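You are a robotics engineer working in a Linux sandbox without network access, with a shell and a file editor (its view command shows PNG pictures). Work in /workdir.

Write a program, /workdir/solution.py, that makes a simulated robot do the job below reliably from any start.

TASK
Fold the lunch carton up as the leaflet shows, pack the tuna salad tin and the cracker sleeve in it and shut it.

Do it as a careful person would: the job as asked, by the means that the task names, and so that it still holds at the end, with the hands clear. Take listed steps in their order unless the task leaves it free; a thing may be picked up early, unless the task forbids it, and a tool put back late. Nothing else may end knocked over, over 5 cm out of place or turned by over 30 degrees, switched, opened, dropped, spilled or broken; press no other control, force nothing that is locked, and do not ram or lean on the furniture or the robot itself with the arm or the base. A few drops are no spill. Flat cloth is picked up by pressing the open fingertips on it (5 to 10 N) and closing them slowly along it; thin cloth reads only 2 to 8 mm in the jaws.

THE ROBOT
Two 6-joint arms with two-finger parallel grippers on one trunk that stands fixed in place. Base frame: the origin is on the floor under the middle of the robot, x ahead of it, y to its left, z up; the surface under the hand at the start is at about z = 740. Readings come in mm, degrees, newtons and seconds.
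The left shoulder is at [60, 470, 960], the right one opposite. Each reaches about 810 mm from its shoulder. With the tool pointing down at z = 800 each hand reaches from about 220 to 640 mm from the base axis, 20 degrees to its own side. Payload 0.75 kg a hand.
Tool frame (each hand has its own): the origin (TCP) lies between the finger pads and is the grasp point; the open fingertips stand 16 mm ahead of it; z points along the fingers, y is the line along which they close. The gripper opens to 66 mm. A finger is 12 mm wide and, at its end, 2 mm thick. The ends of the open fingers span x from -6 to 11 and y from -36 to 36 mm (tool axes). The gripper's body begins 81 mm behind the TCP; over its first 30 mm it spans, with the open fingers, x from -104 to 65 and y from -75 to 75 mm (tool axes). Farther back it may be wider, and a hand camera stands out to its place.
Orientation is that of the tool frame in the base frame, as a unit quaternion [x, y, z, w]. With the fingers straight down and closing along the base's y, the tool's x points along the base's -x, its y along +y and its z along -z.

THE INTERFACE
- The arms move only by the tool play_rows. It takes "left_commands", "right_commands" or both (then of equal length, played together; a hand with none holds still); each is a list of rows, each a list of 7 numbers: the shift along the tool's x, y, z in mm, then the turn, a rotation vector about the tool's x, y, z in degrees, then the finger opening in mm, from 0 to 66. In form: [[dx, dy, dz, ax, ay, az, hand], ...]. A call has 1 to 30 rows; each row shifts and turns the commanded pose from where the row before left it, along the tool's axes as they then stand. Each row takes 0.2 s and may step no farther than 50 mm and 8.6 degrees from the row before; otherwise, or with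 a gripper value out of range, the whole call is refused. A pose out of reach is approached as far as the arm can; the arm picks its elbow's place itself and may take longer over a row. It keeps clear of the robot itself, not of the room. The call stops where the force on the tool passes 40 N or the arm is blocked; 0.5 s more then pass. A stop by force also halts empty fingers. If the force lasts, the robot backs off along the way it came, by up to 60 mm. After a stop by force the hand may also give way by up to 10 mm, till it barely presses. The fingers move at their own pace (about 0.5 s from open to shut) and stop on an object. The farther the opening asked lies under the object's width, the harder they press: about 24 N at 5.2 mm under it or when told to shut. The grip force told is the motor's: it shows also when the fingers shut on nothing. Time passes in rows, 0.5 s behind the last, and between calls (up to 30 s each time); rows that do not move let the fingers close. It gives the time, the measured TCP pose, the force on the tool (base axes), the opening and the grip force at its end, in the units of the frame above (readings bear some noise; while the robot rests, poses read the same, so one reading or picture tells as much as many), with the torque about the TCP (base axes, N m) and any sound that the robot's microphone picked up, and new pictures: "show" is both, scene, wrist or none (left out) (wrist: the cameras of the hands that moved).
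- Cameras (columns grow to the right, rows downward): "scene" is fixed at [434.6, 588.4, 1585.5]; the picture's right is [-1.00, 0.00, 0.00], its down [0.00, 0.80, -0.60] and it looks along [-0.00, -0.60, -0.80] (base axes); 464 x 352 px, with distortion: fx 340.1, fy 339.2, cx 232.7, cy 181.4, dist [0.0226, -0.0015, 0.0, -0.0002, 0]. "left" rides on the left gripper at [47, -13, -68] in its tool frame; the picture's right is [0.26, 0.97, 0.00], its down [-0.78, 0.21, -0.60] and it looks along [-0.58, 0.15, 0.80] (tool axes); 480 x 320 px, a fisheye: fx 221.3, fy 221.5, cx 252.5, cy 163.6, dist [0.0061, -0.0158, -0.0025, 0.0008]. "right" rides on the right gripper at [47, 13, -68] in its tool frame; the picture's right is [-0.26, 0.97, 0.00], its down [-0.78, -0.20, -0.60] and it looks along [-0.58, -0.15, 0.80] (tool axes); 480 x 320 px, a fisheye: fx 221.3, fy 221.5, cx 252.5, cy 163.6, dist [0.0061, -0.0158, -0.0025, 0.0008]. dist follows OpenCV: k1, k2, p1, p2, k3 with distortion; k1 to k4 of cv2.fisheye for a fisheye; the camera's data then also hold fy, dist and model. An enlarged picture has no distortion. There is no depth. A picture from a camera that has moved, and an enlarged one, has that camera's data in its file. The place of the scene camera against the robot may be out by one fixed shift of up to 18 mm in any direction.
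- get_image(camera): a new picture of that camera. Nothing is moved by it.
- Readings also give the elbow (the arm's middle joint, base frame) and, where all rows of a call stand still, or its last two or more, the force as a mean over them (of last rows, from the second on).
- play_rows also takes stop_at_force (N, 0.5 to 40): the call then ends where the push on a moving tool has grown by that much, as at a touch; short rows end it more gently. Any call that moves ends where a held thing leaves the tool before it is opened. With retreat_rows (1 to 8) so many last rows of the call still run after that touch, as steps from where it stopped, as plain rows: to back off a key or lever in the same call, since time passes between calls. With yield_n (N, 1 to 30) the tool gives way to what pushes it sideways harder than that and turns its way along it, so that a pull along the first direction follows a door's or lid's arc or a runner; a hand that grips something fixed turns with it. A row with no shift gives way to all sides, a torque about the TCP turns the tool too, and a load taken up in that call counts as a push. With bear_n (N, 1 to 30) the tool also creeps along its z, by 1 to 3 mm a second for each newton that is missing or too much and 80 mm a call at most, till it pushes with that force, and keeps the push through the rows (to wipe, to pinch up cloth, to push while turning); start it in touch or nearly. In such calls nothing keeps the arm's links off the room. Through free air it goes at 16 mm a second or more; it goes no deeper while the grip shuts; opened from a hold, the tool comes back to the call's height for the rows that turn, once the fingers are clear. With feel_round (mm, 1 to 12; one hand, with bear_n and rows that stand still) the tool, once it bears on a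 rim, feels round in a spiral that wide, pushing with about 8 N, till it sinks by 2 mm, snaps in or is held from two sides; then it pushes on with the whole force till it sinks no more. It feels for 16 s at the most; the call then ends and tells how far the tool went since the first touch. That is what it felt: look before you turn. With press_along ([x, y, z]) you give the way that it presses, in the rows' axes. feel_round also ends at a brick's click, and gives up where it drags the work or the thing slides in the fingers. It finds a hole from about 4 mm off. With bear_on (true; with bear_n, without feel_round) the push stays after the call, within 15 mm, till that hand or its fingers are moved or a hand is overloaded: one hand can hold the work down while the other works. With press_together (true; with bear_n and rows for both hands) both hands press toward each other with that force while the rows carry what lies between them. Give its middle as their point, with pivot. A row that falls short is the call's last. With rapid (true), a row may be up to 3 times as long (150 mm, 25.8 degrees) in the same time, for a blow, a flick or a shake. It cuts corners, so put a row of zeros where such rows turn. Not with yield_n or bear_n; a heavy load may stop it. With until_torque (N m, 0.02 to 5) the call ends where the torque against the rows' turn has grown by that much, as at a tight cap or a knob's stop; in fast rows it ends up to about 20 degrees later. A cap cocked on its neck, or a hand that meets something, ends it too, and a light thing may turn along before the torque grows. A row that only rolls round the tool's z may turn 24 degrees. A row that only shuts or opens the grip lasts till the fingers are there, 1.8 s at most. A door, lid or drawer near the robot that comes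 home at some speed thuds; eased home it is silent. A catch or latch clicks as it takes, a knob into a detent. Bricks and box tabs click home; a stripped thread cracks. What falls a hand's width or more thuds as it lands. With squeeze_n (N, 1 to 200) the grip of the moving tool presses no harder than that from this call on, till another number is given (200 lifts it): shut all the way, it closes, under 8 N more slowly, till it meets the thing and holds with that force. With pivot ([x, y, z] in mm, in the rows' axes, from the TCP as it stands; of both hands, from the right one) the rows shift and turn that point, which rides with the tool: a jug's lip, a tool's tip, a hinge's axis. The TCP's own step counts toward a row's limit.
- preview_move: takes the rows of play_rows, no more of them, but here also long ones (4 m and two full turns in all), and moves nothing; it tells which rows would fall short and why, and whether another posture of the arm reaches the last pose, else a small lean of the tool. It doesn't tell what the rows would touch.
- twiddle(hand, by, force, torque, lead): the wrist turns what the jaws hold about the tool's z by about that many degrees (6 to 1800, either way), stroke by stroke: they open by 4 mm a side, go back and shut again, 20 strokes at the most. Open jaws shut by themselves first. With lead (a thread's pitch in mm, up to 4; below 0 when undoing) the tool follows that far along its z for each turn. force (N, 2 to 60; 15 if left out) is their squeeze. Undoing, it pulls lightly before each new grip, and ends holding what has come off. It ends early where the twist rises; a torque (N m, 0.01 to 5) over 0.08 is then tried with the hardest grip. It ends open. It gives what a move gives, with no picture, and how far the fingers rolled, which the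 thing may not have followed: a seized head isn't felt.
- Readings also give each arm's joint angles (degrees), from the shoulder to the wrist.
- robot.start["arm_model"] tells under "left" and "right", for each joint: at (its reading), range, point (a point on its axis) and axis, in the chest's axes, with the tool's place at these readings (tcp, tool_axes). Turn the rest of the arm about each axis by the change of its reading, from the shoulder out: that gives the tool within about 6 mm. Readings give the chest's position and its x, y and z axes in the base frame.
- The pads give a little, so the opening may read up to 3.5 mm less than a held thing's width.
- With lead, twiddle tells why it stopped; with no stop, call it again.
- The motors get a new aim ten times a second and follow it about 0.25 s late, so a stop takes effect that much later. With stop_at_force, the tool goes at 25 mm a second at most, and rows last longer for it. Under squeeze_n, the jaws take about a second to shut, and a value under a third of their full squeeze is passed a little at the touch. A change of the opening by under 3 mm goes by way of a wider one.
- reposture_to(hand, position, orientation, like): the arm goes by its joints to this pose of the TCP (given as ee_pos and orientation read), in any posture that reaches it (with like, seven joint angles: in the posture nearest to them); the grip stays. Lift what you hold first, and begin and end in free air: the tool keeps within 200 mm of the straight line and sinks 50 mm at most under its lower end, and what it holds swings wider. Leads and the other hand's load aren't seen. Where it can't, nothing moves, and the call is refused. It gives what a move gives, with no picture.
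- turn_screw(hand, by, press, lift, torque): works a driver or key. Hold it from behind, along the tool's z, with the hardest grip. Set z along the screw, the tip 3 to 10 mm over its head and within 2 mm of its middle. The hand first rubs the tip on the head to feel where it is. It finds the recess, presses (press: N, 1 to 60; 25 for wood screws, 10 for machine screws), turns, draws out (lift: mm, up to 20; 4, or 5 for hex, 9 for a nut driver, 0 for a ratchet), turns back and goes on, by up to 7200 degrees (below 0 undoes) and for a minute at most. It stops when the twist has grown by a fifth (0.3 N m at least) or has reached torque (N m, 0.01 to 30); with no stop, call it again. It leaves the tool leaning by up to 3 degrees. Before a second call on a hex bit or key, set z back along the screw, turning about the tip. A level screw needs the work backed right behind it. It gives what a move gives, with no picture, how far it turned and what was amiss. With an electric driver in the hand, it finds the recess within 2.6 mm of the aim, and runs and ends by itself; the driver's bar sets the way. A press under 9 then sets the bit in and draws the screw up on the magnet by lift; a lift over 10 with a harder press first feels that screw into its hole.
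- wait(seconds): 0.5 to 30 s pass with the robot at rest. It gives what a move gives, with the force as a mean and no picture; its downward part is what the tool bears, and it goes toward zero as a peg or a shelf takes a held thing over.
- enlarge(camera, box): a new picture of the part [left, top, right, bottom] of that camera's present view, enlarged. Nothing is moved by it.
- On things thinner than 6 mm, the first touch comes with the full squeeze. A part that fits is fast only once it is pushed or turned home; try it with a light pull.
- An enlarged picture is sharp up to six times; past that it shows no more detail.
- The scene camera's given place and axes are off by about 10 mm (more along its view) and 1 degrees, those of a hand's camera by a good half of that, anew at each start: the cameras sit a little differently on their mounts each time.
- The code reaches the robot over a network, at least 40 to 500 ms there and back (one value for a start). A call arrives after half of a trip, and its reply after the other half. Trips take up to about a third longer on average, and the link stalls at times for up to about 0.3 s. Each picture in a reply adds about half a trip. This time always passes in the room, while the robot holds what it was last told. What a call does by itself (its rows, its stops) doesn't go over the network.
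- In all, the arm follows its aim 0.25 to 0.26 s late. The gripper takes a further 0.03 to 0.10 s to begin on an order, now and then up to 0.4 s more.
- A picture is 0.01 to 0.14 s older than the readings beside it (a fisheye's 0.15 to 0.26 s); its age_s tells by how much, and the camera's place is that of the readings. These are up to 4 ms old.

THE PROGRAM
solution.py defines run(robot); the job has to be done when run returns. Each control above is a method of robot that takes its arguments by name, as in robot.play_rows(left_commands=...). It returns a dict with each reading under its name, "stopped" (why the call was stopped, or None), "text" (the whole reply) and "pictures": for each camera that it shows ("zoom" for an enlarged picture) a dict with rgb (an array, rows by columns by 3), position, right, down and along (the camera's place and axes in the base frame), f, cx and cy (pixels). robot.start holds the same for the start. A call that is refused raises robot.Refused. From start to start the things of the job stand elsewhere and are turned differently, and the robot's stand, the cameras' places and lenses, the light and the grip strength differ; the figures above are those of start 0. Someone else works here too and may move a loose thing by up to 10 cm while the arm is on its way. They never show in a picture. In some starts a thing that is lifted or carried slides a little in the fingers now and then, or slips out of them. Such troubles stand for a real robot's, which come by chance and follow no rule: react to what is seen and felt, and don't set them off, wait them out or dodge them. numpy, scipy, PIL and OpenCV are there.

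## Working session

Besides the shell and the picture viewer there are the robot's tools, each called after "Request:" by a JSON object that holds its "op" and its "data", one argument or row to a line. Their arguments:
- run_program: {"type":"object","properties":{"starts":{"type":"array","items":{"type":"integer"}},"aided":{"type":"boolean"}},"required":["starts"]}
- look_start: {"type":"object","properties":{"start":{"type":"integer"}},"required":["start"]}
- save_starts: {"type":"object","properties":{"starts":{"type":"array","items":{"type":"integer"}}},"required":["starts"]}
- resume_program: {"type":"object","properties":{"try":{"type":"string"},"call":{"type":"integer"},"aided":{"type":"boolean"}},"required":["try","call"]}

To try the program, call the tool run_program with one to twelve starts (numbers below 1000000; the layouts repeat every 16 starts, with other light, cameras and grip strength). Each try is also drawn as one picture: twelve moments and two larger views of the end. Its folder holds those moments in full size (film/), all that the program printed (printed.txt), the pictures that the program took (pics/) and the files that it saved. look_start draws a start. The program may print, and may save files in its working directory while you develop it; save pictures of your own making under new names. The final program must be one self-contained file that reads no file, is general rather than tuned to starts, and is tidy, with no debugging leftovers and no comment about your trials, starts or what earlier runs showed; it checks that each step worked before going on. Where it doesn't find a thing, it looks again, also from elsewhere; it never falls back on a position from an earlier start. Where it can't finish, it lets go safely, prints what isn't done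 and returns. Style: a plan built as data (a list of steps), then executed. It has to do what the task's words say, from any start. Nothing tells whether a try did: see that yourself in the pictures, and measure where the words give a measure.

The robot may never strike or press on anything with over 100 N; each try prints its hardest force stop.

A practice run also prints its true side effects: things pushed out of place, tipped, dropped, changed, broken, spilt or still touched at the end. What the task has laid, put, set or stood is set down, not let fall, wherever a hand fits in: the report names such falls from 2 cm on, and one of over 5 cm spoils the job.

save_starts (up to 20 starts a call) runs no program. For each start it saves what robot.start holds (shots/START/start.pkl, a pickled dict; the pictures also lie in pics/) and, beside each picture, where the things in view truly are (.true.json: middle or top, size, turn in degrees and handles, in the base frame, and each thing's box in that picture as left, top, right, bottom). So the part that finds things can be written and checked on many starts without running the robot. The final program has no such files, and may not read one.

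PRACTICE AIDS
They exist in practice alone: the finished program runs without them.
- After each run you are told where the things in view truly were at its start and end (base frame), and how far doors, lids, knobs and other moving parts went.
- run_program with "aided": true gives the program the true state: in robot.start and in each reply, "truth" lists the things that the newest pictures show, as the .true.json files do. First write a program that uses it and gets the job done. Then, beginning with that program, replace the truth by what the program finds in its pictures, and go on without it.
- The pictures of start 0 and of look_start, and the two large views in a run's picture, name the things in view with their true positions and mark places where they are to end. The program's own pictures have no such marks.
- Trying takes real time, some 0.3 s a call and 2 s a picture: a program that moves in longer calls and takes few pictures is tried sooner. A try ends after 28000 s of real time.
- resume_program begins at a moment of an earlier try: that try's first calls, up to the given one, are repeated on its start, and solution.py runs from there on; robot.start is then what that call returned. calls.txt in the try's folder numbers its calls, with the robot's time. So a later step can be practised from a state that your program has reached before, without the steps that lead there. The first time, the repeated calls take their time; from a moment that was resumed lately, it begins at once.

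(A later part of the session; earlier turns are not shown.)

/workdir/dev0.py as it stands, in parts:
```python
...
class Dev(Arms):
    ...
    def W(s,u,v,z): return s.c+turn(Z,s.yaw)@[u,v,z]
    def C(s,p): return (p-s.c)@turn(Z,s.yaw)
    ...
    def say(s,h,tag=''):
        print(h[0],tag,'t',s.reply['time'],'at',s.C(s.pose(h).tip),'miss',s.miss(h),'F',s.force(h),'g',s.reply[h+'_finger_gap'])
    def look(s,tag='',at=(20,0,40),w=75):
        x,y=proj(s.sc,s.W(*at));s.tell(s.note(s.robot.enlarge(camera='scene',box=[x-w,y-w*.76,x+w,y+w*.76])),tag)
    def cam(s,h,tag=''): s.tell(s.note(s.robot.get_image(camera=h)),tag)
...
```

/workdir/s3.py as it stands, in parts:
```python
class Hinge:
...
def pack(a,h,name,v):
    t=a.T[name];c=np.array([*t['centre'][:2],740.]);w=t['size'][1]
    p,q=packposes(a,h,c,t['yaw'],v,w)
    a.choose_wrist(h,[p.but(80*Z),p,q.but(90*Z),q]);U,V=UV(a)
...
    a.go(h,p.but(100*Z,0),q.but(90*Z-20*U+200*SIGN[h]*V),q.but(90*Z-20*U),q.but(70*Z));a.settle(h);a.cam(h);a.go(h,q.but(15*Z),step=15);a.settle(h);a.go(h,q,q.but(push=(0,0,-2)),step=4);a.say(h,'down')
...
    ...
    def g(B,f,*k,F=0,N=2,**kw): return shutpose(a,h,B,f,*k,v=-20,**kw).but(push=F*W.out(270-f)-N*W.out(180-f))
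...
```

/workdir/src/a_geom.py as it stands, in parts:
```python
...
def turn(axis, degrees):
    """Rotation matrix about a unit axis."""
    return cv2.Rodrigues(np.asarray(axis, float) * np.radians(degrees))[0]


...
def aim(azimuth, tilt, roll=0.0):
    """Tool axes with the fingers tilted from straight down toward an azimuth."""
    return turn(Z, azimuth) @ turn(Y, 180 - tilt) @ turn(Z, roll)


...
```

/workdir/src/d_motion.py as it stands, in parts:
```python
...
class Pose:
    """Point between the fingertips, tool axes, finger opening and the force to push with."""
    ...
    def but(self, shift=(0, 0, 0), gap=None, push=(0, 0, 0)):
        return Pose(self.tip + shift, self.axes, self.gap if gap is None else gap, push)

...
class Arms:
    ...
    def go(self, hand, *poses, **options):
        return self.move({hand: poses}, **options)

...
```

```bash
cd /workdir; cat s3.py; cat dev0.py mk0.py; cat e.py
```

```text
class Hinge:
    """A crease: a point on it, the panel's way when flat and when square, and the way along it that the hand leans."""
    def __init__(self, point, flat, square, side, facing=1):
        self.point, self.flat, self.square, self.side, self.facing = point, flat, square, side, facing
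    def out(self, angle):
        return np.cos(np.radians(angle)) * self.flat + np.sin(np.radians(angle)) * self.square
    def at(self, angle, radius, inward=0.0):
        return self.point + radius * self.out(angle) + inward * self.out(angle + 90)
    def pose(self, point, plane, lean, gap, finger=0, push=(0, 0, 0)):
        c, s = np.cos(np.radians(lean)), np.sin(np.radians(lean))
        z = -c * self.out(plane) - s * self.side
        x = self.facing * (c * self.side - s * self.out(plane))
        return Pose(point - finger * gap / 2 * self.out(plane + 90), np.c_[x, np.cross(z, x), z], gap, push)
def UV(a): return turn(Z,a.yaw)[:,0],turn(Z,a.yaw)[:,1]
def wall(a,h,e,v):
    U,V=UV(a);return Hinge(a.W(e*48.9,v*SIGN[h],1.45),e*U,Z,SIGN[h]*V)
def hold(a,h,p,o,gap=66,F=14):
    q=a.P((*p,5),o,gap);a.choose_wrist(h,[q.but((0,0,80)),q]);a.go(h,q.but((0,0,80)),q.but((0,0,6)));a.go(h,q,q.but(push=(0,0,-F)),step=4);a.say(h,'hold');a.H=a.goal[h]
def braced(a,h,ps,step):
    o=OTHER[h];return a.move({h:ps,o:[a.H.but(push=a.H.push-p.push*[.8,.8,0]) for p in ps]},step=step)
def scoop(a,h,H,r,N=12,lean=47,top=75,follow=.6,plane=80):
    W=lambda th,rr,push=(0,0,0): H.pose(H.at(th,rr),plane+follow*th,lean,66,-1,push)
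    z0=7*np.sin(np.radians(lean))-2
    p=W(0,r+7).but((0,0,z0))
    a.choose_wrist(h,[p.but((0,0,70))]+[W(t,r) for t in (0,25,50,75)]);a.go(h,p.but((0,0,70)),p.but((0,0,12)));a.settle(h);a.go(h,p,p.but(push=(0,0,-5)),step=3);a.say(h,'touch')
    dz=a.miss(h)[2]+z0
    at=lambda th,lift=4: W(th,r).but(dz*H.out(90+follow*th),push=lift*H.out(th+90)-N*H.out(th))
    braced(a,h,[at(0,-3)]*3,6);a.say(h,'push')
    braced(a,h,[at(t) for t in np.linspace(5,top,8)],8);a.say(h,top)
    braced(a,h,[W(top-30,r+25)],10);a.cam(h,'rel')
def overpose(H,th,r,lean,f=0,edge=62,plane=80):
    pt=H.at(th,edge,-1.5)-(edge-r)*H.out(max(plane,th))
    return H.pose(pt,plane,lean,66,-1,f*H.out(th+90))
def park(a,h): return a.P((0,SIGN[h]*230,150),(-90*SIGN[h],30,0),66)
def ear(a,h,e,th):
    W=wall(a,h,e,80);return Hinge(W.at(th,38),W.side,W.out(th+90),W.out(th))
def earpose(a,h,e,th,al,off=-5,f=0):
    E=ear(a,h,e,th);az=np.interp(al,[0,90],[-100,-58] if e>0 else [-75,-90])
    return Pose(E.at(al,30,off),turn(Z,a.yaw)@aim(az*SIGN[h],48,0),0,f*E.out(al+90))
def clamp(a,h,th=84,v=30,lean=30,F=16):
    G=wall(a,h,-1,v);G.facing=1 if lean>20 else -1;t0=a.ang['F'];g=lambda t,gap,f=0: G.pose(G.at(t,43),t,lean,gap,push=-f*G.out(t))
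    p=g(t0,40);a.choose_wrist(h,[p.back(70),p]);a.go(h,p.back(70));a.go(h,p,step=20);a.settle(h);a.go(h,g(t0,0));a.go(h,g(th,0),g(th,0,F),step=5);a.H=a.goal[h];a.say(h,'clamp')
def unclamp(a,h):
    a.go(h,a.goal[h].but());a.go(h,a.goal[h].but(gap=40));a.go(h,a.goal[h].back(80))
def foldear(a,h,e):
    H=ear(a,h,e,a.ang['FB'[e>0]]);H.facing=-1;n=h[0]+'fb'[e>0]+'e';a0=a.ang.get(n,0)
    g=lambda al,f=0: pinchpose(H,al,23,np.interp(al,[100,170],[26,23]),f)
    p=g(a0-20);a.choose_wrist(h,[p.but(50*H.flat+50*Z)]+[g(x) for x in range(0,181,20)])
    a.go(h,p.but(50*H.flat+60*Z),p.but(40*H.flat+10*Z),p,step=25)
    a.go(h,*[g(x,np.interp(x,[90,150],[2,0])) for x in range(0,177,16)],step=7);a.cam(h)
    a.go(h,a.goal[h].but(gap=0));a.say(h,'pinch');a.cam(h)
    a.go(h,g(130),g(100).but(gap=50));a.go(h,a.goal[h].but(50*H.flat+20*Z));a.cam(h,'rel')
def pushear(a,h,e=1,top=145):
    th=89;U,V=UV(a);V=V*SIGN[h];n=h[0]+'fb'[e>0]+'e';a0=-12
    ps=[earpose(a,h,e,th,al,f=1.) for al in np.linspace(a0,top,11)];p=earpose(a,h,e,th,a0,-16)
    a.choose_wrist(h,[p.back(60)]+ps);a.go(h,p.but(70*V+70*Z),p.but(40*V+10*Z),p,step=25)
    a.go(h,*ps,step=8);a.cam(h,'over')
    a.go(h,*[earpose(a,h,e,th,al) for al in np.linspace(top-15,75,4)],step=10);a.go(h,a.goal[h].back(70));a.cam(h,'rel')
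def lidpose(a,h,t,L,gap=0,f=2):
    G=wall(a,h,1,42);G.facing=-1;return G.pose(G.at(t,63.5)+62.5*G.out(t+L),t+L,45,gap,push=-f*Z)
def lidclamp(a,h):
    t0=a.ang['B'];g=lambda *k: lidpose(a,h,*k)
    p=g(t0,0,50,0);a.choose_wrist(h,[p.back(90),p,g(91,8)]);a.go(h,p.back(90));a.go(h,p,step=20);a.settle(h);a.go(h,g(t0,0,0,0));a.go(h,g(t0,0),g(85,3),step=3);a.H=a.goal[h];a.H2=g(91,8);a.say(h,'lidclamp')
def ridge(a,h,F=10):
    p=a.P((-3,69*SIGN[h],66),(-90*SIGN[h],57,180),0);a.choose_wrist(h,[p]);a.go(h,p.but(40*Z).back(60),p.but(15*Z));a.go(h,p,p.but(push=-F*Z),step=3);a.say(h,'ridge');a.cam(h);a.go(h,p.but(15*Z),p.but(40*Z).back(60));a.cam(h)
def flap(a,h,u,v,z=1.45):
    U,V=UV(a);return Hinge(a.W(u,v*SIGN[h],z),SIGN[h]*V,Z,-U)
def raise_side(a,h):
    o=OTHER[h];s=h[0];H=a.H;U,V=UV(a)
    O=flap(a,h,-15,83.3)
    g=lambda t: O.pose(O.at(t,51,-1.5),np.interp(t,[31,90],[25,58]),12,66,-1)
    p=O.pose(O.at(0,44,55),8,12,66,-1);a.choose_wrist(h,[p.back(100),p]+[g(t) for t in range(31,91,14)])
    q=p.but(105*O.flat+8*Z);a.go(h,q.but(70*Z),q)
    G=wall(a,o,-1,30);a.go(o,H.but(),G.pose(G.at(63,43)+92*Z,63,30,0),step=10);c,y=a.c,a.yaw;a.cam(h,'lifted');a.c,a.yaw=c,y
    a.go(h,p.but(30*O.flat),p,step=12)
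    a.move({h:[g(31)],o:[G.pose(G.at(63,43)+45*Z,63,30,0),H.but(),H]},step=6);a.cam(h,'down')
    a.go(h,*[g(t) for t in np.linspace(40,88,5)],step=10);a.cam(h,'up')
    a.go(h,*[g(t) for t in np.linspace(75,35,4)],step=12);a.go(h,g(35).back(100));a.cam(h,'rel')
def lidh(a,h,v=0,B=None):
    W=wall(a,h,1,v);B=a.ang['B'] if B is None else B;return Hinge(W.at(B,63.5),W.out(B),W.out(B+90),W.side)
def wingh(a,h,l=55):
    L=lidh(a,h,72);t=a.ang.get('L',0);return Hinge(L.at(t,l),L.side,L.out(t+90),L.out(t))
def slide(a,o,c,yaw=0):
    R=turn(Z,yaw-a.yaw);c=np.array([*c,740.]);H=a.H
    a.H=Pose(c+R@(H.tip-a.c),R@H.axes,0,H.push);a.go(o,H.but(),a.H.but(),a.H,step=10);a.c,a.yaw=c,yaw;a.cam(o)
def pinchpose(H,al,lean=20,r=40,f=0):
    up=H.at(al,r,-1.5);tau=np.interp(al,[0,90,170],[26,22,3])
    gap=(up-H.point)@H.out(90-tau)+3
    return H.pose(up,-tau,lean,np.clip(gap,0,66),1,f*H.out(al+90))
def foldwing(a,h):
    H=wingh(a,h,48);n=h[0]+'lw';a0=a.ang.get(n,0)
    p=pinchpose(H,a0-14);a.choose_wrist(h,[p.but(60*H.flat)]+[pinchpose(H,x) for x in range(0,181,20)])
    a.go(h,p.but(60*H.flat),p,step=25)
    for al in (45,90,130,175):
        a.go(h,*[pinchpose(H,x,f=np.interp(x,[90,150],[4,0])) for x in (al-28,al-14,al)],step=6);a.say(h,al);a.cam(h)
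    a.go(h,a.goal[h].but(gap=0));a.say(h,'pinch');a.cam(h)
    a.go(h,pinchpose(H,110).but(gap=66));a.go(h,a.goal[h].but(70*H.flat));a.cam(h,'rel')
def front(a,over=157):
    h='left';P=a.P
    a.move({'left':[P((-60,180,120),(-90,45,0),66)],'right':[P((0,-40,120),(110,35,0),0)]})
    hold(a,'right',(30,22),(122,45,30),0,22)
    H=wall(a,h,-1,50)
    for k in range(3):
        if a.ang['F']<18: scoop(a,h,H,62.2)
    H=wall(a,h,-1,40);t0=a.ang['F'];p=overpose(H,t0,48,40)
    a.go(h,p.but(8*H.flat+25*Z),p.but(8*H.flat),p,step=12)
    a.go(h,*[overpose(H,t,48,40,3) for t in np.linspace(t0+10,over,10)],step=10);a.say(h,'over');a.cam(h);a.robot.wait(seconds=20);a.cam(h)
    a.go(h,*[overpose(H,t,48,40,0) for t in np.linspace(140,70,5)],step=15);a.go(h,a.goal[h].back(60));a.cam(h,'rel')
    o='right';a.move({h:[park(a,h)],o:[a.goal[o].but(20*Z),a.goal[o].but((0,-40,110))]})
def backpose(a,h,t,r=179,tilt=58):
    B=wall(a,h,1,42);R=turn(Z,a.yaw)@aim(-85*SIGN[h],tilt,-90*SIGN[h]);return Pose(B.at(t,r,np.interp(t,[10,90,135],[-18,-8,-4]))-33*SIGN[h]*R[:,1],R,66)
def back(a,over=160):
    h='left';o='right';clamp(a,o,a.ang['F'],30,50,0);slide(a,o,(370,0),20);H=a.H;G=wall(a,o,-1,30);U,V=UV(a);F=a.ang['F']
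    up=G.pose(G.at(F-42,43)+35*Z,F-42,50,0)
    b=lambda *k: backpose(a,h,*k);p=b(10)
    a.choose_wrist(h,[p.but(60*V+50*Z),p]+[b(t) for t in (50,80,110)]+[b(135,179,25),b(160,52,25)])
    a.go(h,p.but(70*V+90*Z),p.but(60*V));a.go(o,up,step=8);c,y=a.c,a.yaw;a.look('up');a.c,a.yaw=c,y
    a.go(h,p,step=15);a.go(o,H,step=8);unclamp(a,o);a.look('dn');a.c,a.yaw=c,y
    a.go(o,park(a,o).but(gap=0));hold(a,o,(10,-136),(90,45,0),0,22);a.look()
    for t in (50,90,130): a.go(h,*[b(x) for x in (t-30,t-20,t-10,t)],step=18);a.look(t)
    a.go(h,b(138,179,25),b(140,110,25),b(142,52,25),step=15);a.look()
    a.go(h,b(150,52,25),b(over,52,25).but(push=-3*Z),step=3);a.say(h,'over');a.look();a.robot.wait(seconds=25);a.look()
    a.go(h,b(140,52,25),b(135,179,25),b(125),b(100),b(75),step=20);a.go(h,a.goal[h].but(100*V),park(a,h));a.look()
    a.go(o,a.goal[o].but(20*Z),park(a,o))
def rollpose(a,h,ph,u=-5):
    S=flap(a,h,u,83.3,64.5);S.facing=-1;tau=np.interp(ph,[0,90,160,180],[55,42,5,-8]);r=np.interp(ph,[0,90,155,170,180],[28,37,47,43,38])
    up=S.at(90+min(ph,90),6.7)+r*S.out(90+ph)-1.5*S.out(180+ph)
    gap=(2-(up-S.point)@S.flat)/np.cos(np.radians(tau))
    return S.pose(up,90-tau,15,max(gap,56 if ph<90 else 15.5),1)
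def risepose(a,h,o0,k):
    O=flap(a,h,-5,83.3);O.facing=-1
    return O.pose(O.at(14+k*76,108-12*k,-2),35,15,max(k-.2,0)*70,1)
def packposes(a,h,c,yaw,v,w):
    az=(yaw+90*SIGN[h]+90)%180-90-90*SIGN[h];U,V=UV(a)
    return (Pose(c+8*Z+14*turn(Z,az)[:,0],aim(az,21,180),66),
      Pose(a.W(16,v,18 if w>50 else 23),turn(U,(-15 if w>50 else 8))@aim(a.yaw,21,180),0))
def prop(a,h):
    s=h[0];o0=20
    p=risepose(a,h,o0,0);a.choose_wrist(h,[p]+[rollpose(a,h,x) for x in range(0,181,20)])
    V=UV(a)[1]*SIGN[h];a.go(h,p.but(50*V+90*Z),p.but(50*V+4*Z));a.go(h,p,step=20)
def roll(a,h):
    o0=0;a.go(h,*[risepose(a,h,o0,k) for k in (.2,.4,.6,.8,1)],step=8);a.heard=''
    for ph in (30,65,90,120,155,180):
        ps=[rollpose(a,h,x) for x in (ph-20,ph-10,ph)]
        if ph==90 and getattr(a,'H2',0): a.H=a.H2;a.H2=0;a.go(OTHER[h],a.H,step=3);a.cam(h,'sq')
        if not a.go(h,*ps,step=4): a.move({h:ps[-1:],OTHER[h]:[a.H]},step=4)
        if ph>150: a.say(h,ph);a.cam(h)
    p=rollpose(a,h,180)
    for k in range(1):
        a.go(h,p.but(7*Z),step=3);a.go(h,p.but(7*Z,0),squeeze_n=5);a.go(h,p.but(-10*Z,0),step=2);a.cam(h,'dn');a.go(h,p.but(gap=20))
        if 'click' in a.heard: break
    a.go(h,p.but(gap=40),squeeze_n=200);a.go(h,a.goal[h].back(70));a.cam(h,'rel')
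def side(a,h):
    raise_side(a,h);roll(a,h)
def away(a,o):
    p=a.P((0,SIGN[o]*230,140),(-90*SIGN[o],40,0),0);a.choose_wrist(o,[p]);a.go(o,p)
def pack(a,h,name,v):
    t=a.T[name];c=np.array([*t['centre'][:2],740.]);w=t['size'][1]
    p,q=packposes(a,h,c,t['yaw'],v,w)
    a.choose_wrist(h,[p.but(80*Z),p,q.but(90*Z),q]);U,V=UV(a)
    a.go(h,p.but(80*Z),p.but(25*Z));a.settle(h);a.cam(h);print(a.T[name]['centre'],c);a.go(h,p.but(3*Z),step=10);a.go(h,p);a.settle(h);a.go(h,p.but(gap=0));a.say(h,'grip')
    a.go(h,p.but(100*Z,0),q.but(90*Z-20*U+200*SIGN[h]*V),q.but(90*Z-20*U),q.but(70*Z));a.settle(h);a.cam(h);a.go(h,q.but(15*Z),step=15);a.settle(h);a.go(h,q,q.but(push=(0,0,-2)),step=4);a.say(h,'down')
    a.go(h,q.but(gap=w+4));a.cam(h);a.go(h,q.back(110,w+4),step=15);a.cam(h);away(a,h);print(a.C(np.array(a.T[name]['centre'])),a.T[name]['yaw'],a.T[name]['tilt'])
def tuckh(a,h,v,B,plane):
    L=lidh(a,h,v,B);return Hinge(L.at(plane-B,94),L.out(plane-B),L.out(plane-B+90),L.side)
def tuckpose(a,h,B,plane,T,gap=0):
    H=tuckh(a,h,-5,B,plane);return H.pose(H.at(T,20),T,42,gap)
def foldtuck(a,h,top=115):
    B=a.ang['B'];pl=B+a.ang.get('L',0);g=lambda T,gap=0,pl=pl: tuckpose(a,h,B,pl,T,gap)
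    p=g(0,40);a.choose_wrist(h,[p.back(80)]+[g(t) for t in range(0,121,20)]);a.go(h,p.back(80));a.go(h,p,step=20);a.settle(h);a.go(h,g(0));a.say(h,'grip')
    for t in (30,70,top): a.go(h,g(t-20),g(t-10),g(t),step=5);a.say(h,t);a.cam(h)
    a.go(h,g(95),g(75),g(60),step=5);a.go(h,g(60,30));a.go(h,g(60,30).but(80*SIGN[h]*UV(a)[1]));a.cam(h,'rel')
def shutpose(a,h,B,phi,T,tau,v=-10,gap=None):
    H=tuckh(a,h,v,B,180-phi)
    front=H.at(T,42,-1.5);plane=phi-90+tau
    g=((front-H.point)@H.square+1.5)/np.cos(np.radians(plane))
    return H.pose(front,plane,25,gap or g,1)
def presspose(a,h,B,phi,tau,f=0):
    H=tuckh(a,h,-20,B,180-phi)
    return H.pose(H.at(0,-38,-1.5),phi-90+tau,25,66,-1,f*H.square)
def ridgehold(a,h,v=71,tilt=54,F=18):
    p=a.P((-13,v*SIGN[h],68),(-90*SIGN[h],tilt,180),44);a.choose_wrist(h,[p]);a.go(h,p.but(30*Z).back(70),p.but(10*Z));a.settle(h);a.go(h,p,p.but(push=-F*Z),step=3);a.say(h,'ridgehold');a.H=a.goal[h]
def unridge(a,h): a.go(h,a.H.but(15*Z),a.H.but(30*Z).back(80));away(a,h)
def wingpose(a,h,al,gap=0):
    H=wingh(a,h,52);return H.pose(H.at(al,22),al,45,gap)
def pinchw(H,al,f=0):
    up=H.at(al,40,-1.5);tau=np.interp(al,[0,90,170],[26,22,3])
    gap=(up-H.point)@H.out(90-tau)+np.interp(al,[100,170],[19,3])
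    return H.pose(up,-tau,20,np.clip(gap,0,66),1,f*H.out(al+90))
def foldwing(a,h):
    g=lambda *k: wingpose(a,h,*k);ps=[g(t) for t in range(0,111,10)];V=UV(a)[1]*SIGN[h]
    p=g(0,40);a.choose_wrist(h,[p.back(80)]+ps);a.go(h,p.back(80));a.go(h,p,step=20);a.settle(h);a.go(h,ps[0]);a.say(h,'grip')
    a.go(h,*ps[1:],step=5);a.cam(h);a.go(h,ps[9],ps[7],ps[6],step=5);a.go(h,ps[6].but(gap=30));a.go(h,ps[6].back(70,30));a.cam(h,'rel')
    a.ang.update(B=85,L=0);H=wingh(a,h,52)
    g=lambda d,gap: H.pose(H.at(180,d),0,20,gap)
    a.choose_wrist(h,[g(-70,66),g(44,0)]);a.go(h,g(-80,66),g(-40,66),step=25)
    a.go(h,g(32,66).but(push=-2*V),step=6);a.cam(h);a.go(h,*[g(*k).but(push=-1*V) for k in ((36,56),(39,46),(42,30),(44,15))],step=3)
    a.go(h,g(44,0));a.go(h,g(38,40),g(25,66),g(-70,66),step=15);a.cam(h,'rel')
def foldtuck(a,h,top=95):
    B=a.ang['B'];pl=B+a.ang.get('L',0);g=lambda T,gap=0,pl=pl: tuckpose(a,h,B,pl,T,gap)
    p=g(0,40);a.choose_wrist(h,[p.back(80)]+[g(t) for t in range(0,101,20)]);a.go(h,p.back(80).but(100*SIGN[h]*Y),p.back(80));a.go(h,p,step=20);a.settle(h);a.go(h,g(0));a.say(h,'grip')
    a.go(h,*[g(t) for t in np.linspace(10,top,9)],step=5);a.cam(h)
    a.go(h,g(75),g(55),step=5);a.go(h,g(55,30));a.go(h,g(55,30).back(70));a.cam(h,'rel')
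def cornerhold(a,o):
    p=a.P((-32,71*SIGN[o],68),(-90*SIGN[o],54,180),0);a.go(o,a.H.but(10*Z),p.but(10*Z));a.go(o,p,p.but(push=-20*Z),step=3);a.H=p
def shut(a,h,TT=115):
    o=OTHER[h];a.cam(o);B=a.ang['B'];f0=180-B-a.ang.get('L',0);T=a.ang.get('T',58);U,V=UV(a);V=V*SIGN[h];W=wall(a,h,1,0)
    def g(B,f,*k,F=0,N=2,**kw): return shutpose(a,h,B,f,*k,v=-20,**kw).but(push=F*W.out(270-f)-N*W.out(180-f))
    p=g(B,f0,T-10,80-f0,gap=56,N=0);a.choose_wrist(h,[p.but(25*Z),g(90,60,116,0),g(90,28,116,28)])
    a.go(h,p.but(25*Z+60*V),p.but(20*Z),p)
    a.go(h,*[g(B,f0,t,80-f0,gap=48) for t in (70,85,100)],step=4);a.say(h,'tuck')
    a.go(h,g(88,85,104,-10,F=1),g(91,75,108,-5,F=2),g(91,65,110,0,F=1),step=4);a.say(h,65);a.cam(o)
    for f in (55,46,36,28):
        a.go(h,g(91,f+5,TT,(60-f)*.75,F=.5),g(91,f,TT,(65-f)*.75,F=.5),step=3);a.say(h,f)
        if f==46: a.go(o,a.H.but(10*Z),step=3);a.go(o,a.H.but(10*Z).back(50))
        a.cam(o)
    a.go(h,*[presspose(a,h,88,f,f*.7+8,1) for f in (26,20,14,8,2)],step=3);a.cam(o)
    a.go(h,presspose(a,h,88,-2,6,3),step=2);a.say(h,'press');a.cam(o);a.robot.wait(seconds=25);a.cam(o)
    a.go(h,a.goal[h].but(70*Z),step=8);a.cam(o);a.robot.wait(seconds=15);a.cam(o);a.cam(h)

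np.set_printoptions(precision=1,suppress=True,linewidth=200)
CAL=__CAL__
def proj(c,P):
    d=np.array(P,float)-c['position']; x,y,z=d@c['right'],d@c['down'],d@c['along']
    return c['cx']+c['f']*x/z,c['cy']+c['f']*y/z
SH={'front wall':'F','back wall':'B','lid':'L','tuck flap':'T'}
def short(n):
    n=n.replace('lunch carton ','');return SH.get(n) or ''.join(w[0] for w in n.split())
class Fixed:
    def __init__(s,st): s.c={h:np.array(CAL[st,h]) for h in HANDS}
    def tool(s,h,q):
        t,R=forward(h,q+s.c[h][:6])[:2];return t+s.c[h][12:],R
    def joints_for(s,h,t,R,r):
        q=inverse(h,t-s.c[h][12:],R,r);return None if q is None else q-s.c[h][:6]
class Dev(Arms):
    def __init__(s,robot,st=0):
        super().__init__(robot,Fixed(st));s.T={};s.ang={};s.note(robot.start)
        if 'scene' not in robot.start.get('pictures',{}): s.note(robot.get_image(camera='scene'))
    def note(s,r):
        if 'heard' in r.get('text',''): print('  HEARD in picture',[l for l in r['text'].split('\n') if 'heard' in l])
        if 'scene' in r.get('pictures',{}): s.sc=r['pictures']['scene']
        T={t['name']:t for t in r.get('truth',[])};s.T.update(T)
        for n,t in T.items():
            if 'now' in t: s.ang[short(n)]=t['now']
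        M={'front wall':(-48.9,0),'back wall':(48.9,0),'left outer wall':(0,83.3),'right outer wall':(0,-83.3)}
        a=[complex(*v) for k,v in M.items() if 'lunch carton '+k in T];b=[complex(*T['lunch carton '+k]['pivot'][:2]) for k in M if 'lunch carton '+k in T]
        if 'lunch carton' in T:
            t=T['lunch carton'];a+=[30,-30];b+=[complex(*t['centre'][:2])+k*np.exp(1j*np.radians(t['yaw']+90)) for k in (30,-30)]
            if hasattr(s,'yaw') and abs((t['yaw']+90-s.yaw+180)%360-180)>90: b[-2:]=b[-2:][::-1]
        if len(a)>1:
            a=np.array(a);b=np.array(b);w=((b-b.mean())*(a-a.mean()).conj()).sum();w/=abs(w);o=b.mean()-w*a.mean()
            s.c=np.array([o.real,o.imag,740]);s.yaw=np.degrees(np.angle(w))
        return r
    def W(s,u,v,z): return s.c+turn(Z,s.yaw)@[u,v,z]
    def C(s,p): return (p-s.c)@turn(Z,s.yaw)
    def P(s,p,o,gap=0,f=0,push=(0,0,0)):
        R=turn(Z,s.yaw)@(aim(*o) if np.ndim(o)==1 else o)
        return Pose(s.W(*p)-R[:,1]*f*gap/2,R,gap,turn(Z,s.yaw)@push)
    def play(s,rows,**o):
        ok=super().play(rows,**o)
        extra=[l for l in s.reply['text'].split('\n') if not l.startswith(('time','left_','right_','chest')) and 'joints allow' not in l and 'stops so' not in l]
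        if extra: print('  TEXT',extra)
        return ok
    def say(s,h,tag=''):
        print(h[0],tag,'t',s.reply['time'],'at',s.C(s.pose(h).tip),'miss',s.miss(h),'F',s.force(h),'g',s.reply[h+'_finger_gap'])
    def look(s,tag='',at=(20,0,40),w=75):
        x,y=proj(s.sc,s.W(*at));s.tell(s.note(s.robot.enlarge(camera='scene',box=[x-w,y-w*.76,x+w,y+w*.76])),tag)
    def cam(s,h,tag=''): s.tell(s.note(s.robot.get_image(camera=h)),tag)
    def tell(s,r,tag):
        print('  LOOK',tag,s.c[:2],round(s.yaw,1),s.T['lunch carton']['tilt'],' '.join(sorted(f"{short(t['name'])}={t['now']:.0f}" for t in r.get('truth',[]) if 'now' in t and abs(t["now"])>2.5 and not(len(short(t['name']))>1 and abs(t['now']-90)<2.5 and 'wing' not in t['name']))))
    def zoom(s,h,at,w=40):
        c=s.note(s.robot.get_image(camera=h))['pictures'][h];k=s.model.c[h];t,R=s.model.tool(h,s.joints(h));t0,R0=pose_of(s.reply,h)
        d=R0@((s.W(*at)-t)@R-k[6:9])+t0-c['position'];x,y,z=d@c['right'],d@c['down'],d@c['along'];r=np.hypot(x,y);th=np.arctan2(r,z)
        x,y=c['cx']+c['f']*th*x/r,c['cy']+c['f']*th*y/r;print('zoom',x,y)
        s.tell(s.note(s.robot.enlarge(camera=h,box=[max(x-w,0),max(y-w*.7,0),min(x+w,479),min(y+w*.7,319)])),'')
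import sys
s=open('src/a_geom.py').read()+open('src/d_motion.py').read()+open('dev0.py').read().replace('__CAL__',open('cal.txt').read())+''.join(open(f).read() for f in sys.argv[1:])
open('solution.py','w').write(s)
def run(robot):
    a=Dev(robot);a.ang.update(F=88,B=84);a.look();pack(a,'right','cracker sleeve',27)
    ridgehold(a,'left');foldwing(a,'right');away(a,'right');unridge(a,'left');a.look()
    ridgehold(a,'right');foldwing(a,'left');foldtuck(a,'left',100);cornerhold(a,'right');a.cam('right');print([a.C(np.array(a.T[n]['centre'])) for n in ('tuna salad tin','cracker sleeve')]);shut(a,'left');away(a,'left');away(a,'right');a.look()
```

```bash
cd /workdir; cat dry.py geo.py vis0.py; cat cal.txt
```

```text
import sys
exec(open('solution.py').read())
G={};exec(open('geo.py').read(),G);worst={}
def audit(s):
    f=sys._getframe(2)
    while f.f_code.co_name in ('play','move','mv','go','settle','braced'): f=f.f_back
    PP={}
    for h in HANDS:
        t,R=MODEL.tool(h,s.q[h]);PP[h]=G['parts'](h,Pose(t+R@FINGERTIP,R,s.g[h]))
    o=[('table',h,n,P[:,2].min()-740,24) for h in HANDS for n,P in PP[h].items() if n[0] not in 'tf']
    o+=[('stand',h,n,np.hypot(np.maximum(P[:,0]-150,0),np.maximum(P[:,2]-890,0)).min(),40) for h in HANDS for n,P in PP[h].items()]
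    L,R=[np.vstack(list(PP[h].values()))[::7] for h in HANDS]
    o+=[('hands','','',G['cKDTree'](R).query(L,distance_upper_bound=30)[0].min(),22)]
    for *k,v,lim in o:
        k=(f.f_code.co_name,f.f_lineno,*k)
        if v<min(lim,worst.get(k,99)): worst[k]=v
MODEL=Fixed(0)
class Fake:
    def __init__(s):
        s.q={h:np.array([-52.5*SIGN[h],19.9,77.7,0,83.6,-52*SIGN[h]]) for h in HANDS};s.c={h:forward(h,s.q[h])[:2] for h in HANDS};s.g={h:66 for h in HANDS};s.t=0;s.start=s.r()
    def r(s):
        d=dict(time=round(s.t),text='',stopped=None,pictures={})
        for h in HANDS:
            q=s.q[h].copy();t,R=forward(h,q)[:2];q[[0,3,5]]*=-SIGN[h]
            d.update({h+'_ee_pos':t,h+'_orientation':Rotation.from_matrix(R).as_quat(),h+'_finger_gap':s.g[h],h+'_contact_force':[0,0,0],h+'_joint angles':np.insert(q,2,0)})
        return d
    def set(s,h):
        q=inverse(h,*s.c[h],s.q[h][3])
        if q is None: print('FAKE UNREACH',h,s.c[h][0]);return
        if abs(q-s.q[h]).max()>25: print('FAKE JUMP',h,q,s.q[h])
        s.q[h]=q+sag(h,q)
    def reposture_to(s,**k): return s.r()
    wait=get_image=enlarge=reposture_to
    def play_rows(s,**k):
        hs=[h for h in HANDS if h+'_commands' in k]
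        for rs in zip(*[k[h+'_commands'] for h in hs]):
            for h,r in zip(hs,rs):
                t,R=s.c[h];s.c[h]=t+R@r[:3],R@turn(r[3:6],1);s.g[h]=r[6];s.set(h)
            s.t+=.2;audit(s)
        return s.r()
c0=eval(sys.argv[1])
def note(s,r):
    if not hasattr(s,'c'): s.c=np.array([*c0[:2],740.]);s.yaw=c0[2];s.ang.update(F=87,B=87,L=0,low=44,row=44);s.T={'tuna salad tin':dict(centre=[433,342,749],size=[82,52],yaw=-69,tilt=0),'cracker sleeve':dict(centre=[360,-313,749],size=[80,48],yaw=-81,tilt=0)}
Dev.note=note;Dev.look=Dev.cam=Dev.say=Dev.zoom=lambda *a,**k:None;Dev.play=Arms.play
_m=Arms.move
def mv(s,paths,**k):
    for h,ps in paths.items():
        Q=np.array([s.aimed[h]]+[s.solve(h,p) for p in ps]);e=max(np.linalg.norm(rotvec(s.model.tool(h,q)[1].T@p.axes)) for q,p in zip(Q[1:],ps))
        f=sys._getframe(1);f=f.f_back if f.f_code.co_name=='go' else f
        if e>1.5 or abs(np.diff(Q[:,3])).max()>40: print(f.f_code.co_name,f.f_lineno,h,'err %.1f'%e,' '.join('%.0f/%.0f/%.0f'%tuple(q[3:]) for q in Q[::len(Q)//5+1]))
    return _m(s,paths,**k)
Arms.move=mv
f=Fake();run(f);print('ok',f.t)
for k,v in worst.items(): print('CLOSE',*k,round(v))
exec(open('src/a_geom.py').read());exec(open('src/b_carton.py').read());exec(open('src/d_motion.py').read())
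from scipy.spatial import cKDTree
from scipy.ndimage import distance_transform_edt as edt
np.set_printoptions(precision=1,suppress=True,linewidth=200)
DIST=[edt(BLANK!=k+1)/2 for k in range(len(NAMES))]
def loft(secs,st=2.):
    secs=np.array(secs,float);P=[]
    ds=np.linspace(secs[0,0],secs[-1,0],int((secs[-1,0]-secs[0,0])/st)+1)
    for d in ds:
        x0,x1,y0,y1=[np.interp(d,secs[:,0],secs[:,i]) for i in range(1,5)]
        xs=np.linspace(x0,x1,int((x1-x0)/st)+2);ys=np.linspace(y0,y1,int((y1-y0)/st)+2)
        P+=[(x-2,y,-d) for x in xs for y in ys if x in(x0,x1) or y in(y0,y1) or d in(ds[0],ds[-1])]
    return np.array(P)
FING=loft([(0,-3,7,0,2),(45,-20,15,2.5,22),(55,-27,20,3,27),(65,-32,25,3.7,27),(75,-25,24,4,27),(92,-20,20,4,27)])
RAIL=loft([(92,-26,26,-75,75),(120,-26,26,-75,75)],4);BODY=loft([(120,-30,30,-35,35),(230,-30,30,-35,35)],6)
HOUS=np.r_[loft([(110,-112,-60,-22,22),(155,-112,-60,-22,22)],4),loft([(125,-60,-30,-10,10),(150,-60,-30,-10,10)],4)]
CAM=loft([(84,42,65,-12,12),(112,42,65,-12,12)],4)
def parts(h,p):
    f=FING+[0,p.gap/2,0];t=f[:,2]>-8
    D={'tip+':f[t],'tip-':f[t]*[1,-1,1],'f+':f[~t],'f-':f[~t]*[1,-1,1],'rail':RAIL,'body':BODY,'hous':HOUS,'cam':CAM-[0,13*SIGN[h],0]}
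    return {k:v@p.axes.T+p.tip for k,v in D.items()}
SHORT=dict(F='front',B='back',L='lid',T='tuck',**{s[0]+k:s+' '+n for s in HANDS for k,n in dict(fe='front ear',be='back ear',ow='outer',wt='top',iw='inner',lw='wing').items()})
def angs(**k):
    a=np.zeros(len(NAMES))
    for n,v in k.items(): a[NAMES.index(SHORT[n])]=v
    return a
class A:
    c=np.array([370,0,740.]);yaw=0
    def W(s,u,v,z): return s.c+turn(Z,s.yaw)@[u,v,z]
    def P(s,p,o,gap=0,f=0,push=(0,0,0)):
        R=turn(Z,s.yaw)@(aim(*o) if np.ndim(o)==1 else o)
        return Pose(s.W(*p)-R[:,1]*f*gap/2,R,gap,turn(Z,s.yaw)@push)
a=A()
def check(poses,lim=6,tag='',**k):
    R,S=panel_frames(angs(**k),turn(Z,a.yaw),a.c);out=[];PP={h:parts(h,p) for h,p in poses.items()};inv={v:k for k,v in SHORT.items()}
    for h,p in poses.items():
        q=inverse(h,p.tip-p.axes@FINGERTIP,p.axes);out.append(h[0].upper()+(' UNREACH' if q is None else str(q[2:].round().astype(int).tolist())))
        for n,P in PP[h].items():
            if P[:,2].min()-740<lim: out.append(f'{n}/table {P[:,2].min()-740:.0f}')
            ds=np.hypot(np.maximum(P[:,0]-150,0),np.maximum(P[:,2]-890,0)).min()
            if ds<45: out.append(f'{n}/stand {ds:.0f}')
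            for j in range(len(NAMES)):
                L=(P-S[j])@R[j];d=np.hypot(DIST[j][blank_cells(L)],np.maximum(abs(L[:,2]-1.45)-1.45,0)).min()
                if d<lim and not (abs(R[j][2,2])>.999 and abs(S[j][2]-740)<1): out.append(f'{n}/{inv.get(NAMES[j])} {d:.0f}')
    if len(poses)>1:
        T=cKDTree(np.vstack(list(PP['right'].values())));d,n=min((T.query(P[::3])[0].min(),n) for n,P in PP['left'].items());out.append(f'hands {n} {d:.0f}')
    print(tag,', '.join(out))
def draw(frames):
    rows=[]
    for poses,k in frames:
        R,S=panel_frames(angs(**k),turn(Z,a.yaw),a.c);ims=[]
        for A_,B_ in (((0,-1,0),(0,0,-1)),((1,0,0),(0,0,-1)),((0,-1,0),(-1,0,0))):
            im=np.full((330,460,3),255,np.uint8);M=np.array([A_,B_]).T;o=[230,310 if B_[2] else 200]
            px=lambda P:np.rint((P-a.c)@M*1.1+o).astype(np.int32)
            for h,p in poses.items():
                for P in parts(h,p).values(): cv2.polylines(im,[cv2.convexHull(px(P))],True,(200,0,0) if h=='left' else (0,140,0))
            for j,pn in enumerate(PANELS.values()): cv2.polylines(im,[px(np.c_[np.array(pn[3]),np.full(len(pn[3]),1.45)]@R[j].T+S[j])],True,(0,0,220))
            ims.append(im)
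        rows.append(np.hstack(ims))
    cv2.imwrite('v/m.png',np.vstack(rows))
def track(h,ps):
    for r in (-90,90):
        o=[]
        for p in ps:
            q=inverse(h,p.tip-p.axes@FINGERTIP,p.axes,r)
            if q is None: o.append('X');continue
            r=q[3];o.append('/'.join('%.0f'%x for x in q[3:]))
        print('  ',' '.join(o))
exec(open('src/a_geom.py').read())
HALF=1.45
def mirror(p): return p+[(u,-v) for u,v in p[::-1]]
def panels():
    P={'floor':(None,(0,0),Y,mirror([(-48.9,83.3),(48.9,83.3)])),
       'front':('floor',(-48.9,0),Y,mirror([(-100.5,0.01),(-102,5.3),(-105.7,9.1),(-111,10.5),(-111,80),(-48.9,80)])),
       'back':('floor',(48.9,0),-Y,mirror([(48.9,80),(112.4,80)])),
       'lid':('back',(112.4,0),-Y,mirror([(112.4,72),(206.4,72)])),
       'tuck':('lid',(206.4,0),-Y,mirror([(206.4,68),(241,68),(249.4,66.3),(256.6,61.6),(261.3,54.4),(263,46)]))}
    for n,s in SIGN.items():
        ear=[(52,80),(52,120),(56,124),(94,124),(108.5,99),(110,80)]
        for k,(par,v,o) in {'front ear':('front',80,[(-u,v) for u,v in ear]),'back ear':('back',80,ear),
          'outer':('floor',83.3,[(-48.9,83.3),(-50,88),(-50,146.4),(50,146.4),(50,88),(48.9,83.3)]),
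          'top':(n+' outer',146.4,[(-46,146.4),(-46,153.1),(46,153.1),(46,146.4)]),
          'inner':(n+' top',153.1,[(-46,153.1),(-44,212),(-11,212),(-9,215),(9,215),(11,212),(44,212),(46,153.1)]),
          'wing':('lid',72,[(115,72),(117,84),(124,97),(137,112),(154.5,125),(181,125),(200,72)])}.items():
            P[n+' '+k]=(par,(0,s*v),s*X,[(u,s*w) for u,w in o])
    return P
P=panels()
from tools import proj
lab=np.zeros((1000,900),np.uint8)
for i,(n,p) in enumerate(P.items()): cv2.fillPoly(lab,[np.round((np.array(p[3])+[150,250])*2).astype(np.int32)],i+1)
S=[];SEG=[]
def addseg(n,a,b,nn):
    L=np.linalg.norm(b-a);t=(b-a)/L
    if L<7: return
    for s in np.linspace(2.5,L-2.5,max(int(L/4),1)):
        q=a+t*s;o=np.round((q+nn*1.1+[150,250])*2).astype(int)
        if n=='slot' or lab[o[1],o[0]]==0: S.append([*q,*t,*nn,len(SEG)])
    SEG.append((n,a,b))
for n,p in P.items():
    o=np.array(p[3],float);sg=np.sign(cv2.contourArea(o.astype(np.float32),True))
    for a,b in zip(o,np.roll(o,-1,0)):
        t=unit(b-a);addseg(n,a,b,sg*np.array([t[1],-t[0]]))
for s in (1,-1):
    addseg('slot',np.array([-10.5,74.5*s]),np.array([10.5,74.5*s]),np.array([0,s]));addseg('slot',np.array([-10.5,79.5*s]),np.array([10.5,79.5*s]),np.array([0,-s]))
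S=np.array(S)
def pert(c,x,piv):
    R=turn(x[3:6],1);d=dict(c);d['position']=piv+R@(c['position']-piv)+x[:3]
    for k in('right','down','along'): d[k]=R@c[k]
    return d
def samp(im,xy):
    sh=xy.shape[:-1];m=xy.reshape(sh[0],-1,2).astype(np.float32)
    return cv2.remap(im,m[...,0],m[...,1],cv2.INTER_LINEAR).reshape(*sh,-1)
def fit(c,pos,yaw,piv,x=None):
    Rc=turn(Z,yaw);z0=np.zeros((len(S),1))
    Pw=np.c_[S[:,:2],z0+2*HALF]@Rc.T+[*pos,740];T=np.c_[S[:,2:4],z0]@Rc.T;N=np.c_[S[:,4:6],z0]@Rc.T
    rgb=c['rgb'].astype(np.float32);L=np.log(cv2.GaussianBlur(rgb,(0,0),.7)+12)
    dark=cv2.dilate(cv2.morphologyEx(((rgb[...,0]-rgb[...,2]<22)&(rgb[...,0]<110)).astype(np.uint8),cv2.MORPH_OPEN,np.ones((6,6))),np.ones((7,7)))
    ok=cv2.erode(np.pad(1-dark,1),np.ones((5,5)))[1:-1,1:-1].astype(np.float32)
    F=L[...,1]*3-L[...,0]*2
    gx=cv2.Sobel(F,cv2.CV_32F,1,0)/8*ok;gy=cv2.Sobel(F,cv2.CV_32F,0,1)/8*ok;G=np.dstack([gx,gy])
    def geo(x):
        cc=pert(c,x,piv);p=proj(cc,Pw);t=unit(proj(cc,Pw+T)-p);n=np.c_[t[:,1],-t[:,0]];k=((proj(cc,Pw+N)-p)*n).sum(1);n*=np.sign(k)[:,None];return p,t,n,abs(k)
    def refine(x,sigs):
        for sig in sigs:
            p,t,n,k=geo(x);r=np.arange(-3*sig-1,3*sig+1.1,.5 if sig<3 else 1)
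            g=sum(-(samp(G,p[:,None]+r[None,:,None]*n[:,None]+a*t[:,None])*n[:,None]).sum(-1) for a in(-1.5,0,1.5))/3
            g=np.maximum(g,0);lk=(g/.02)**(2 if sig>1.6 else 3)
            if sig>1.6: lk=lk/(1+lk/9)
            w=lk*np.exp(-r**2/2/sig**2);W=w.sum(1)*(r[1]-r[0]);d=(w*r).sum(1)/(w.sum(1)+1e-9);wt=W/(W+3)
            J=np.stack([((proj(pert(c,x+e*.05,piv),Pw)-p)*n).sum(1)/.05 for e in np.eye(6)],1)
            pr=np.diag(1/np.array([12,12,12,3,3,3.])**2)*sig**2*2
            dx=np.zeros(6)
            for _ in range(3):
                w2=wt/(1+((d-J@dx)/sig*2)**2)
                dx=np.linalg.solve(J.T@(J*w2[:,None])+pr,J.T@(w2*d)-pr@x)
            x=x+dx*(1.4 if sig>1.6 else 1)
        return x,w2.sum(),samp(ok,p[:,None]).sum(),(d-J@dx)/k,w2,J,k
    rng=np.random.default_rng(0);C=[]
    Gb=cv2.GaussianBlur(G/(np.linalg.norm(G,axis=-1,keepdims=True)+.03),(0,0),2.5)
    p,t,n,k=geo(np.zeros(6));J2=np.stack([(proj(pert(c,e*.05,piv),Pw)-p)/.05 for e in np.eye(6)],0)
    xs=rng.normal(size=(4000,6))*[8,8,8,2.5,2.5,2.5]*(1 if c.get('model')=='fisheye' else [1.5,1.5,1.5,.3,.3,.4])
    sc=-(samp(Gb,p[None,::3]+np.einsum('ab,bcd->acd',xs,J2[:,::3]))*n[None,::3]).sum((1,2))
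    best=max((refine(xs[i],[5,4,4,3,3,2,2,1.5]) for i in np.argsort(-sc)[:5]),key=lambda r:r[1])
    return refine(best[0],[3,2,2,1.5,1.5,1.2,1.2,1.2]),Pw
{(0, 'left'): [0.41, -0.2, -0.21, -1.54, 1.44, 1.28, -5.95, -6.52, -7.14, 0.13, -0.33, 0.18, 3.67, 0.86, -2.03], (0, 'right'): [0.22, -0.19, -0.03, -0.53, 1.9, -1.75, 2.0, -5.47, 2.04, 0.17, -0.38, -0.03, 5.76, 2.87, -3.36], (1, 'left'): [0.93, -0.52, -0.11, -3.58, 1.46, 1.41, 1.3, -1.25, -0.7, 0.37, -0.14, 0.1, 3.9, 3.02, -2.87], (1, 'right'): [0.13, 0.04, 0.01, -1.12, 0.13, 0.57, -0.02, 1.36, -6.15, 0.36, -0.02, 0.03, -0.77, 3.78, -1.36], (7, 'left'): [0.73, -0.24, 0.52, -2.1, -2.4, 3.56, 0.04, 0.57, 1.62, 0.12, 0.2, 0.23, -6.27, -0.87, -0.14], (7, 'right'): [-0.41, -0.17, 0.3, 0.86, -0.53, -1.25, 4.62, 3.46, -9.83, -0.67, 0.01, -0.09, -1.23, 1.6, -1.28]}
```

```bash
cd /workdir; head -40 runs/068_start0/printed.txt | cut -c1-220; sed -n 360,385p runs/068_start0/calls.txt | cut -c1-200; ls runs/068_start0 runs/068_start0/pics | head -40
```

```text
  LOOK  [356.8  29. ] 1.0 0 
  LOOK  [356.8  29. ] 1.0 0 
[365.0, -236.0, 749.0] [ 365. -236.  740.]
r grip t 649.2 at [   1.  -250.7    8. ] miss [-0.6  0.6  0. ] F [-4.1 -1.9  2.5] g 47.0
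  LOOK  [357.   28.9] 1.2 0 B=83 F=88
r down t 667.4 at [16.  26.8 22.2] miss [ 0.1 -0.2 -0.8] F [0.3 0.4 2. ] g 47.0
  LOOK  [356.8  29. ] 1.1 0 B=83 F=88
  LOOK  [357.   28.9] 1.2 0 B=83 F=88
[ 4.6 25.  12. ] -179.0 0
l ridgehold t 686.3 at [-14.8  70.8  66. ] miss [-1.8 -0.2 -2. ] F [-5.   4.1 19.4] g 44.2
r grip t 697.6 at [ 62.5 -93.5 115.6] miss [ 0.2  0.5 -0.5] F [-4.4 -3.4  0.7] g 2.0
  LOOK  [357.   28.9] 0.8 0 F=88 L=-3 liw=85 lwt=94 rlw=109
  LOOK rel [357.1  28.9] 0.9 0 B=85 F=88 liw=85 lwt=94 rlw=55
  LOOK  [357.   28.9] 0.8 0 F=88 L=-3 liw=85 lwt=94 rlw=127
  LOOK rel [357.1  28.9] 0.9 0 B=85 F=88 liw=85 lwt=94 rlw=92
  LOOK  [356.8  30. ] 1.8 0 liw=85 lwt=94 rlw=92
r ridgehold t 750.2 at [-16.  -71.1  65.5] miss [-3.  -0.2 -2.5] F [-2.  -0.5 16.9] g 43.6
l grip t 761.7 at [ 60.8  94.9 115. ] miss [-0.3  0.9 -1.3] F [ 5.5 -0.9  0.7] g 2.0
  LOOK  [356.9  28.1] 1.5 0 F=88 L=-4 llw=108 lwt=94 riw=85 rlw=91 rwt=95
  LOOK rel [356.9  28.3] 1.6 0 B=85 F=88 llw=55 lwt=94 riw=85 rlw=91 rwt=95
  LOOK  [356.9  28.1] 1.5 0 F=88 llw=134 lwt=94 riw=85 rlw=91 rwt=95
  LOOK rel [356.9  28.3] 1.6 0 B=85 F=88 llw=92 lwt=94 riw=85 rlw=91 rwt=95
l grip t 799.9 at [ 67.8  -5.9 178.6] miss [ 0.2 -0.9  0.7] F [ 8.3 -7.1 -0.5] g 2.0
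  LOOK  [357.   28.1] 1.4 0 B=85 F=88 T=98 llw=92 lwt=94 riw=85 rlw=91 rwt=95
  LOOK rel [357.   28.1] 1.4 0 B=85 F=88 T=49 llw=92 lwt=94 riw=85 rlw=91 rwt=95
  LOOK  [355.   25.8] 2.2 0 B=85 F=88 T=49 llw=92 lwt=94 riw=85 rlw=91 rwt=95
[array([  2.2, -48. ,  12. ]), array([ 3.9, 24. , 12. ])]
  LOOK  [355.   25.8] 2.2 0 B=85 F=88 T=49 llw=92 lwt=94 riw=85 rlw=91 rwt=95
l tuck t 821.8 at [ 46.  -18.7 153.9] miss [0.3 1.3 3.8] F [0.5 0.1 5.4] g 48.2
l 65 t 825.5 at [  3.3 -19.6 125.4] miss [3.1 0.5 3.9] F [ 5.4 -5.9  3.1] g 46.1
  LOOK  [355.   25.8] 2.2 0 B=91 F=88 L=20 T=112 llw=92 lwt=93 riw=84 rlw=91 rwt=95
l 55 t 828.1 at [ -1.7 -19.6 114.6] miss [4.2 0.6 5.3] F [ 4.8 -4.6  2.2] g 43.9
  LOOK  [355.   25.8] 2.2 0 B=91 F=88 L=27 T=119 llw=92 lwt=93 riw=84 rlw=91 rwt=95
l 46 t 830.6 at [ -6.4 -19.5 106.3] miss [5.1 0.7 6.7] F [ 4.  -4.8  2.1] g 44.2
  LOOK  [348.   25.2] 4.1 0 B=91 F=88 L=31 T=126 llw=92 lwt=93 riw=84 rlw=92 rwt=95
l 36 t 837.8 at [-10.3 -18.8  90.7] miss [5.3 1.6 2.7] F [0.1 1.  5.6] g 47.3
  LOOK  [344.  25.] 4.8 0 B=91 F=88 L=44 T=126 llw=92 lwt=93 riw=84 rlw=92 rwt=95
l 28 t 840.5 at [-12.2 -18.6  82.3] miss [5.  1.9 3.8] F [ 1.5 -0.2  5.3] g 46.9
  LOOK  [341.  25.] 4.8 0 B=91 F=88 L=52 T=128 llw=92 lwt=93 riw=85 rlw=92 rwt=95
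  LOOK  [324.   17.8] 6.3 0 B=91 F=88 L=33 T=111 llw=92 lwt=93 riw=85 rlw=92 rwt=95
360 629.7 s get_image
361 633.5 s play_rows
362 634.4 s reposture_to
363 635.2 s reposture_to
364 635.4 s get_image
365 635.6 s enlarge
366 642.7 s play_rows
367 643.5 s play_rows
368 644.4 s play_rows
369 645.2 s play_rows
370 645.4 s get_image
371 646.8 s play_rows
372 647.6 s play_rows
373 649.2 s play_rows
374 655.9 s play_rows
375 658.8 s play_rows
376 659.6 s play_rows
377 660.6 s play_rows
378 661.5 s play_rows
379 661.6 s get_image
380 663.2 s play_rows
381 664.0 s play_rows
382 664.9 s play_rows
383 665.7 s play_rows
384 667.4 s play_rows
385 668.8 s play_rows
runs/068_start0:
calls.txt
film
film.png
pics
printed.txt
solution.py

runs/068_start0/pics:
415_scene.json
415_scene.png
416_zoom.json
416_zoom.png
421_right.json
421_right.png
430_right.json
430_right.png
437_right.json
437_right.png
440_right.json
440_right.png
456_right.json
456_right.png
460_right.json
460_right.png
463_right.json
463_right.png
467_right.json
467_right.png
471_zoom.json
471_zoom.png
485_left.json
485_left.png
489_left.json
489_left.png
492_left.json
492_left.png
497_left.json
497_left.png
505_left.json
```

```bash
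cd /workdir; python3 - <<'E'
s=open('s3.py').read()
s=s.replace("Pose(a.W(16,v,18 if w>50 else 23),turn(U,(-15 if w>50 else 8))@aim(a.yaw,21,180),0))","Pose(a.W(16,v,18 if w>50 else 25),turn(U,(-15 if w>50 else 0))@aim(a.yaw,21,180),0))")
s=s.replace("a.go(h,q.but(gap=w+4));a.cam(h);","a.go(h,q.but(gap=w+4));a.say(h,'open');a.cam(h);print(a.C(np.array(a.T['tuna salad tin']['centre'])));")
s=s.replace("a.go(h,q,q.but(push=(0,0,-2)),step=4);a.say(h,'down')","a.go(h,q,step=4);a.say(h,'down');a.cam(h);print(a.C(np.array(a.T['tuna salad tin']['centre'])))")
s=s.replace("a.go(h,g(44,0));a.go(h,g(38,40)","a.go(h,g(44,0));a.robot.wait(seconds=2.5);a.go(h,g(38,40)")
open('s3.py','w').write(s)
E
cat > e.py <<'E'
def run(robot):
    a=Dev(robot);a.ang.update(F=88,B=84);a.look();pack(a,'right','cracker sleeve',27)
E
python3 mk0.py s3.py e.py; python3 dry.py 357,29,1
```

```text
[360, -313, 749] [ 360. -313.  740.]
pack 483 right err 0.4 40/31/65 -23/43/-107 -19/69/-108
[ 81.5 311.6   9. ]
[ 81.5 311.6   9. ]
away 477 right err 0.0 -20/71/-104 56/44/-105
[  -3. -342.    9.] -81 0
ok 20.799999999999958
CLOSE pack 483 hands   0
CLOSE pack 484 hands   1
CLOSE away 477 hands   1
```

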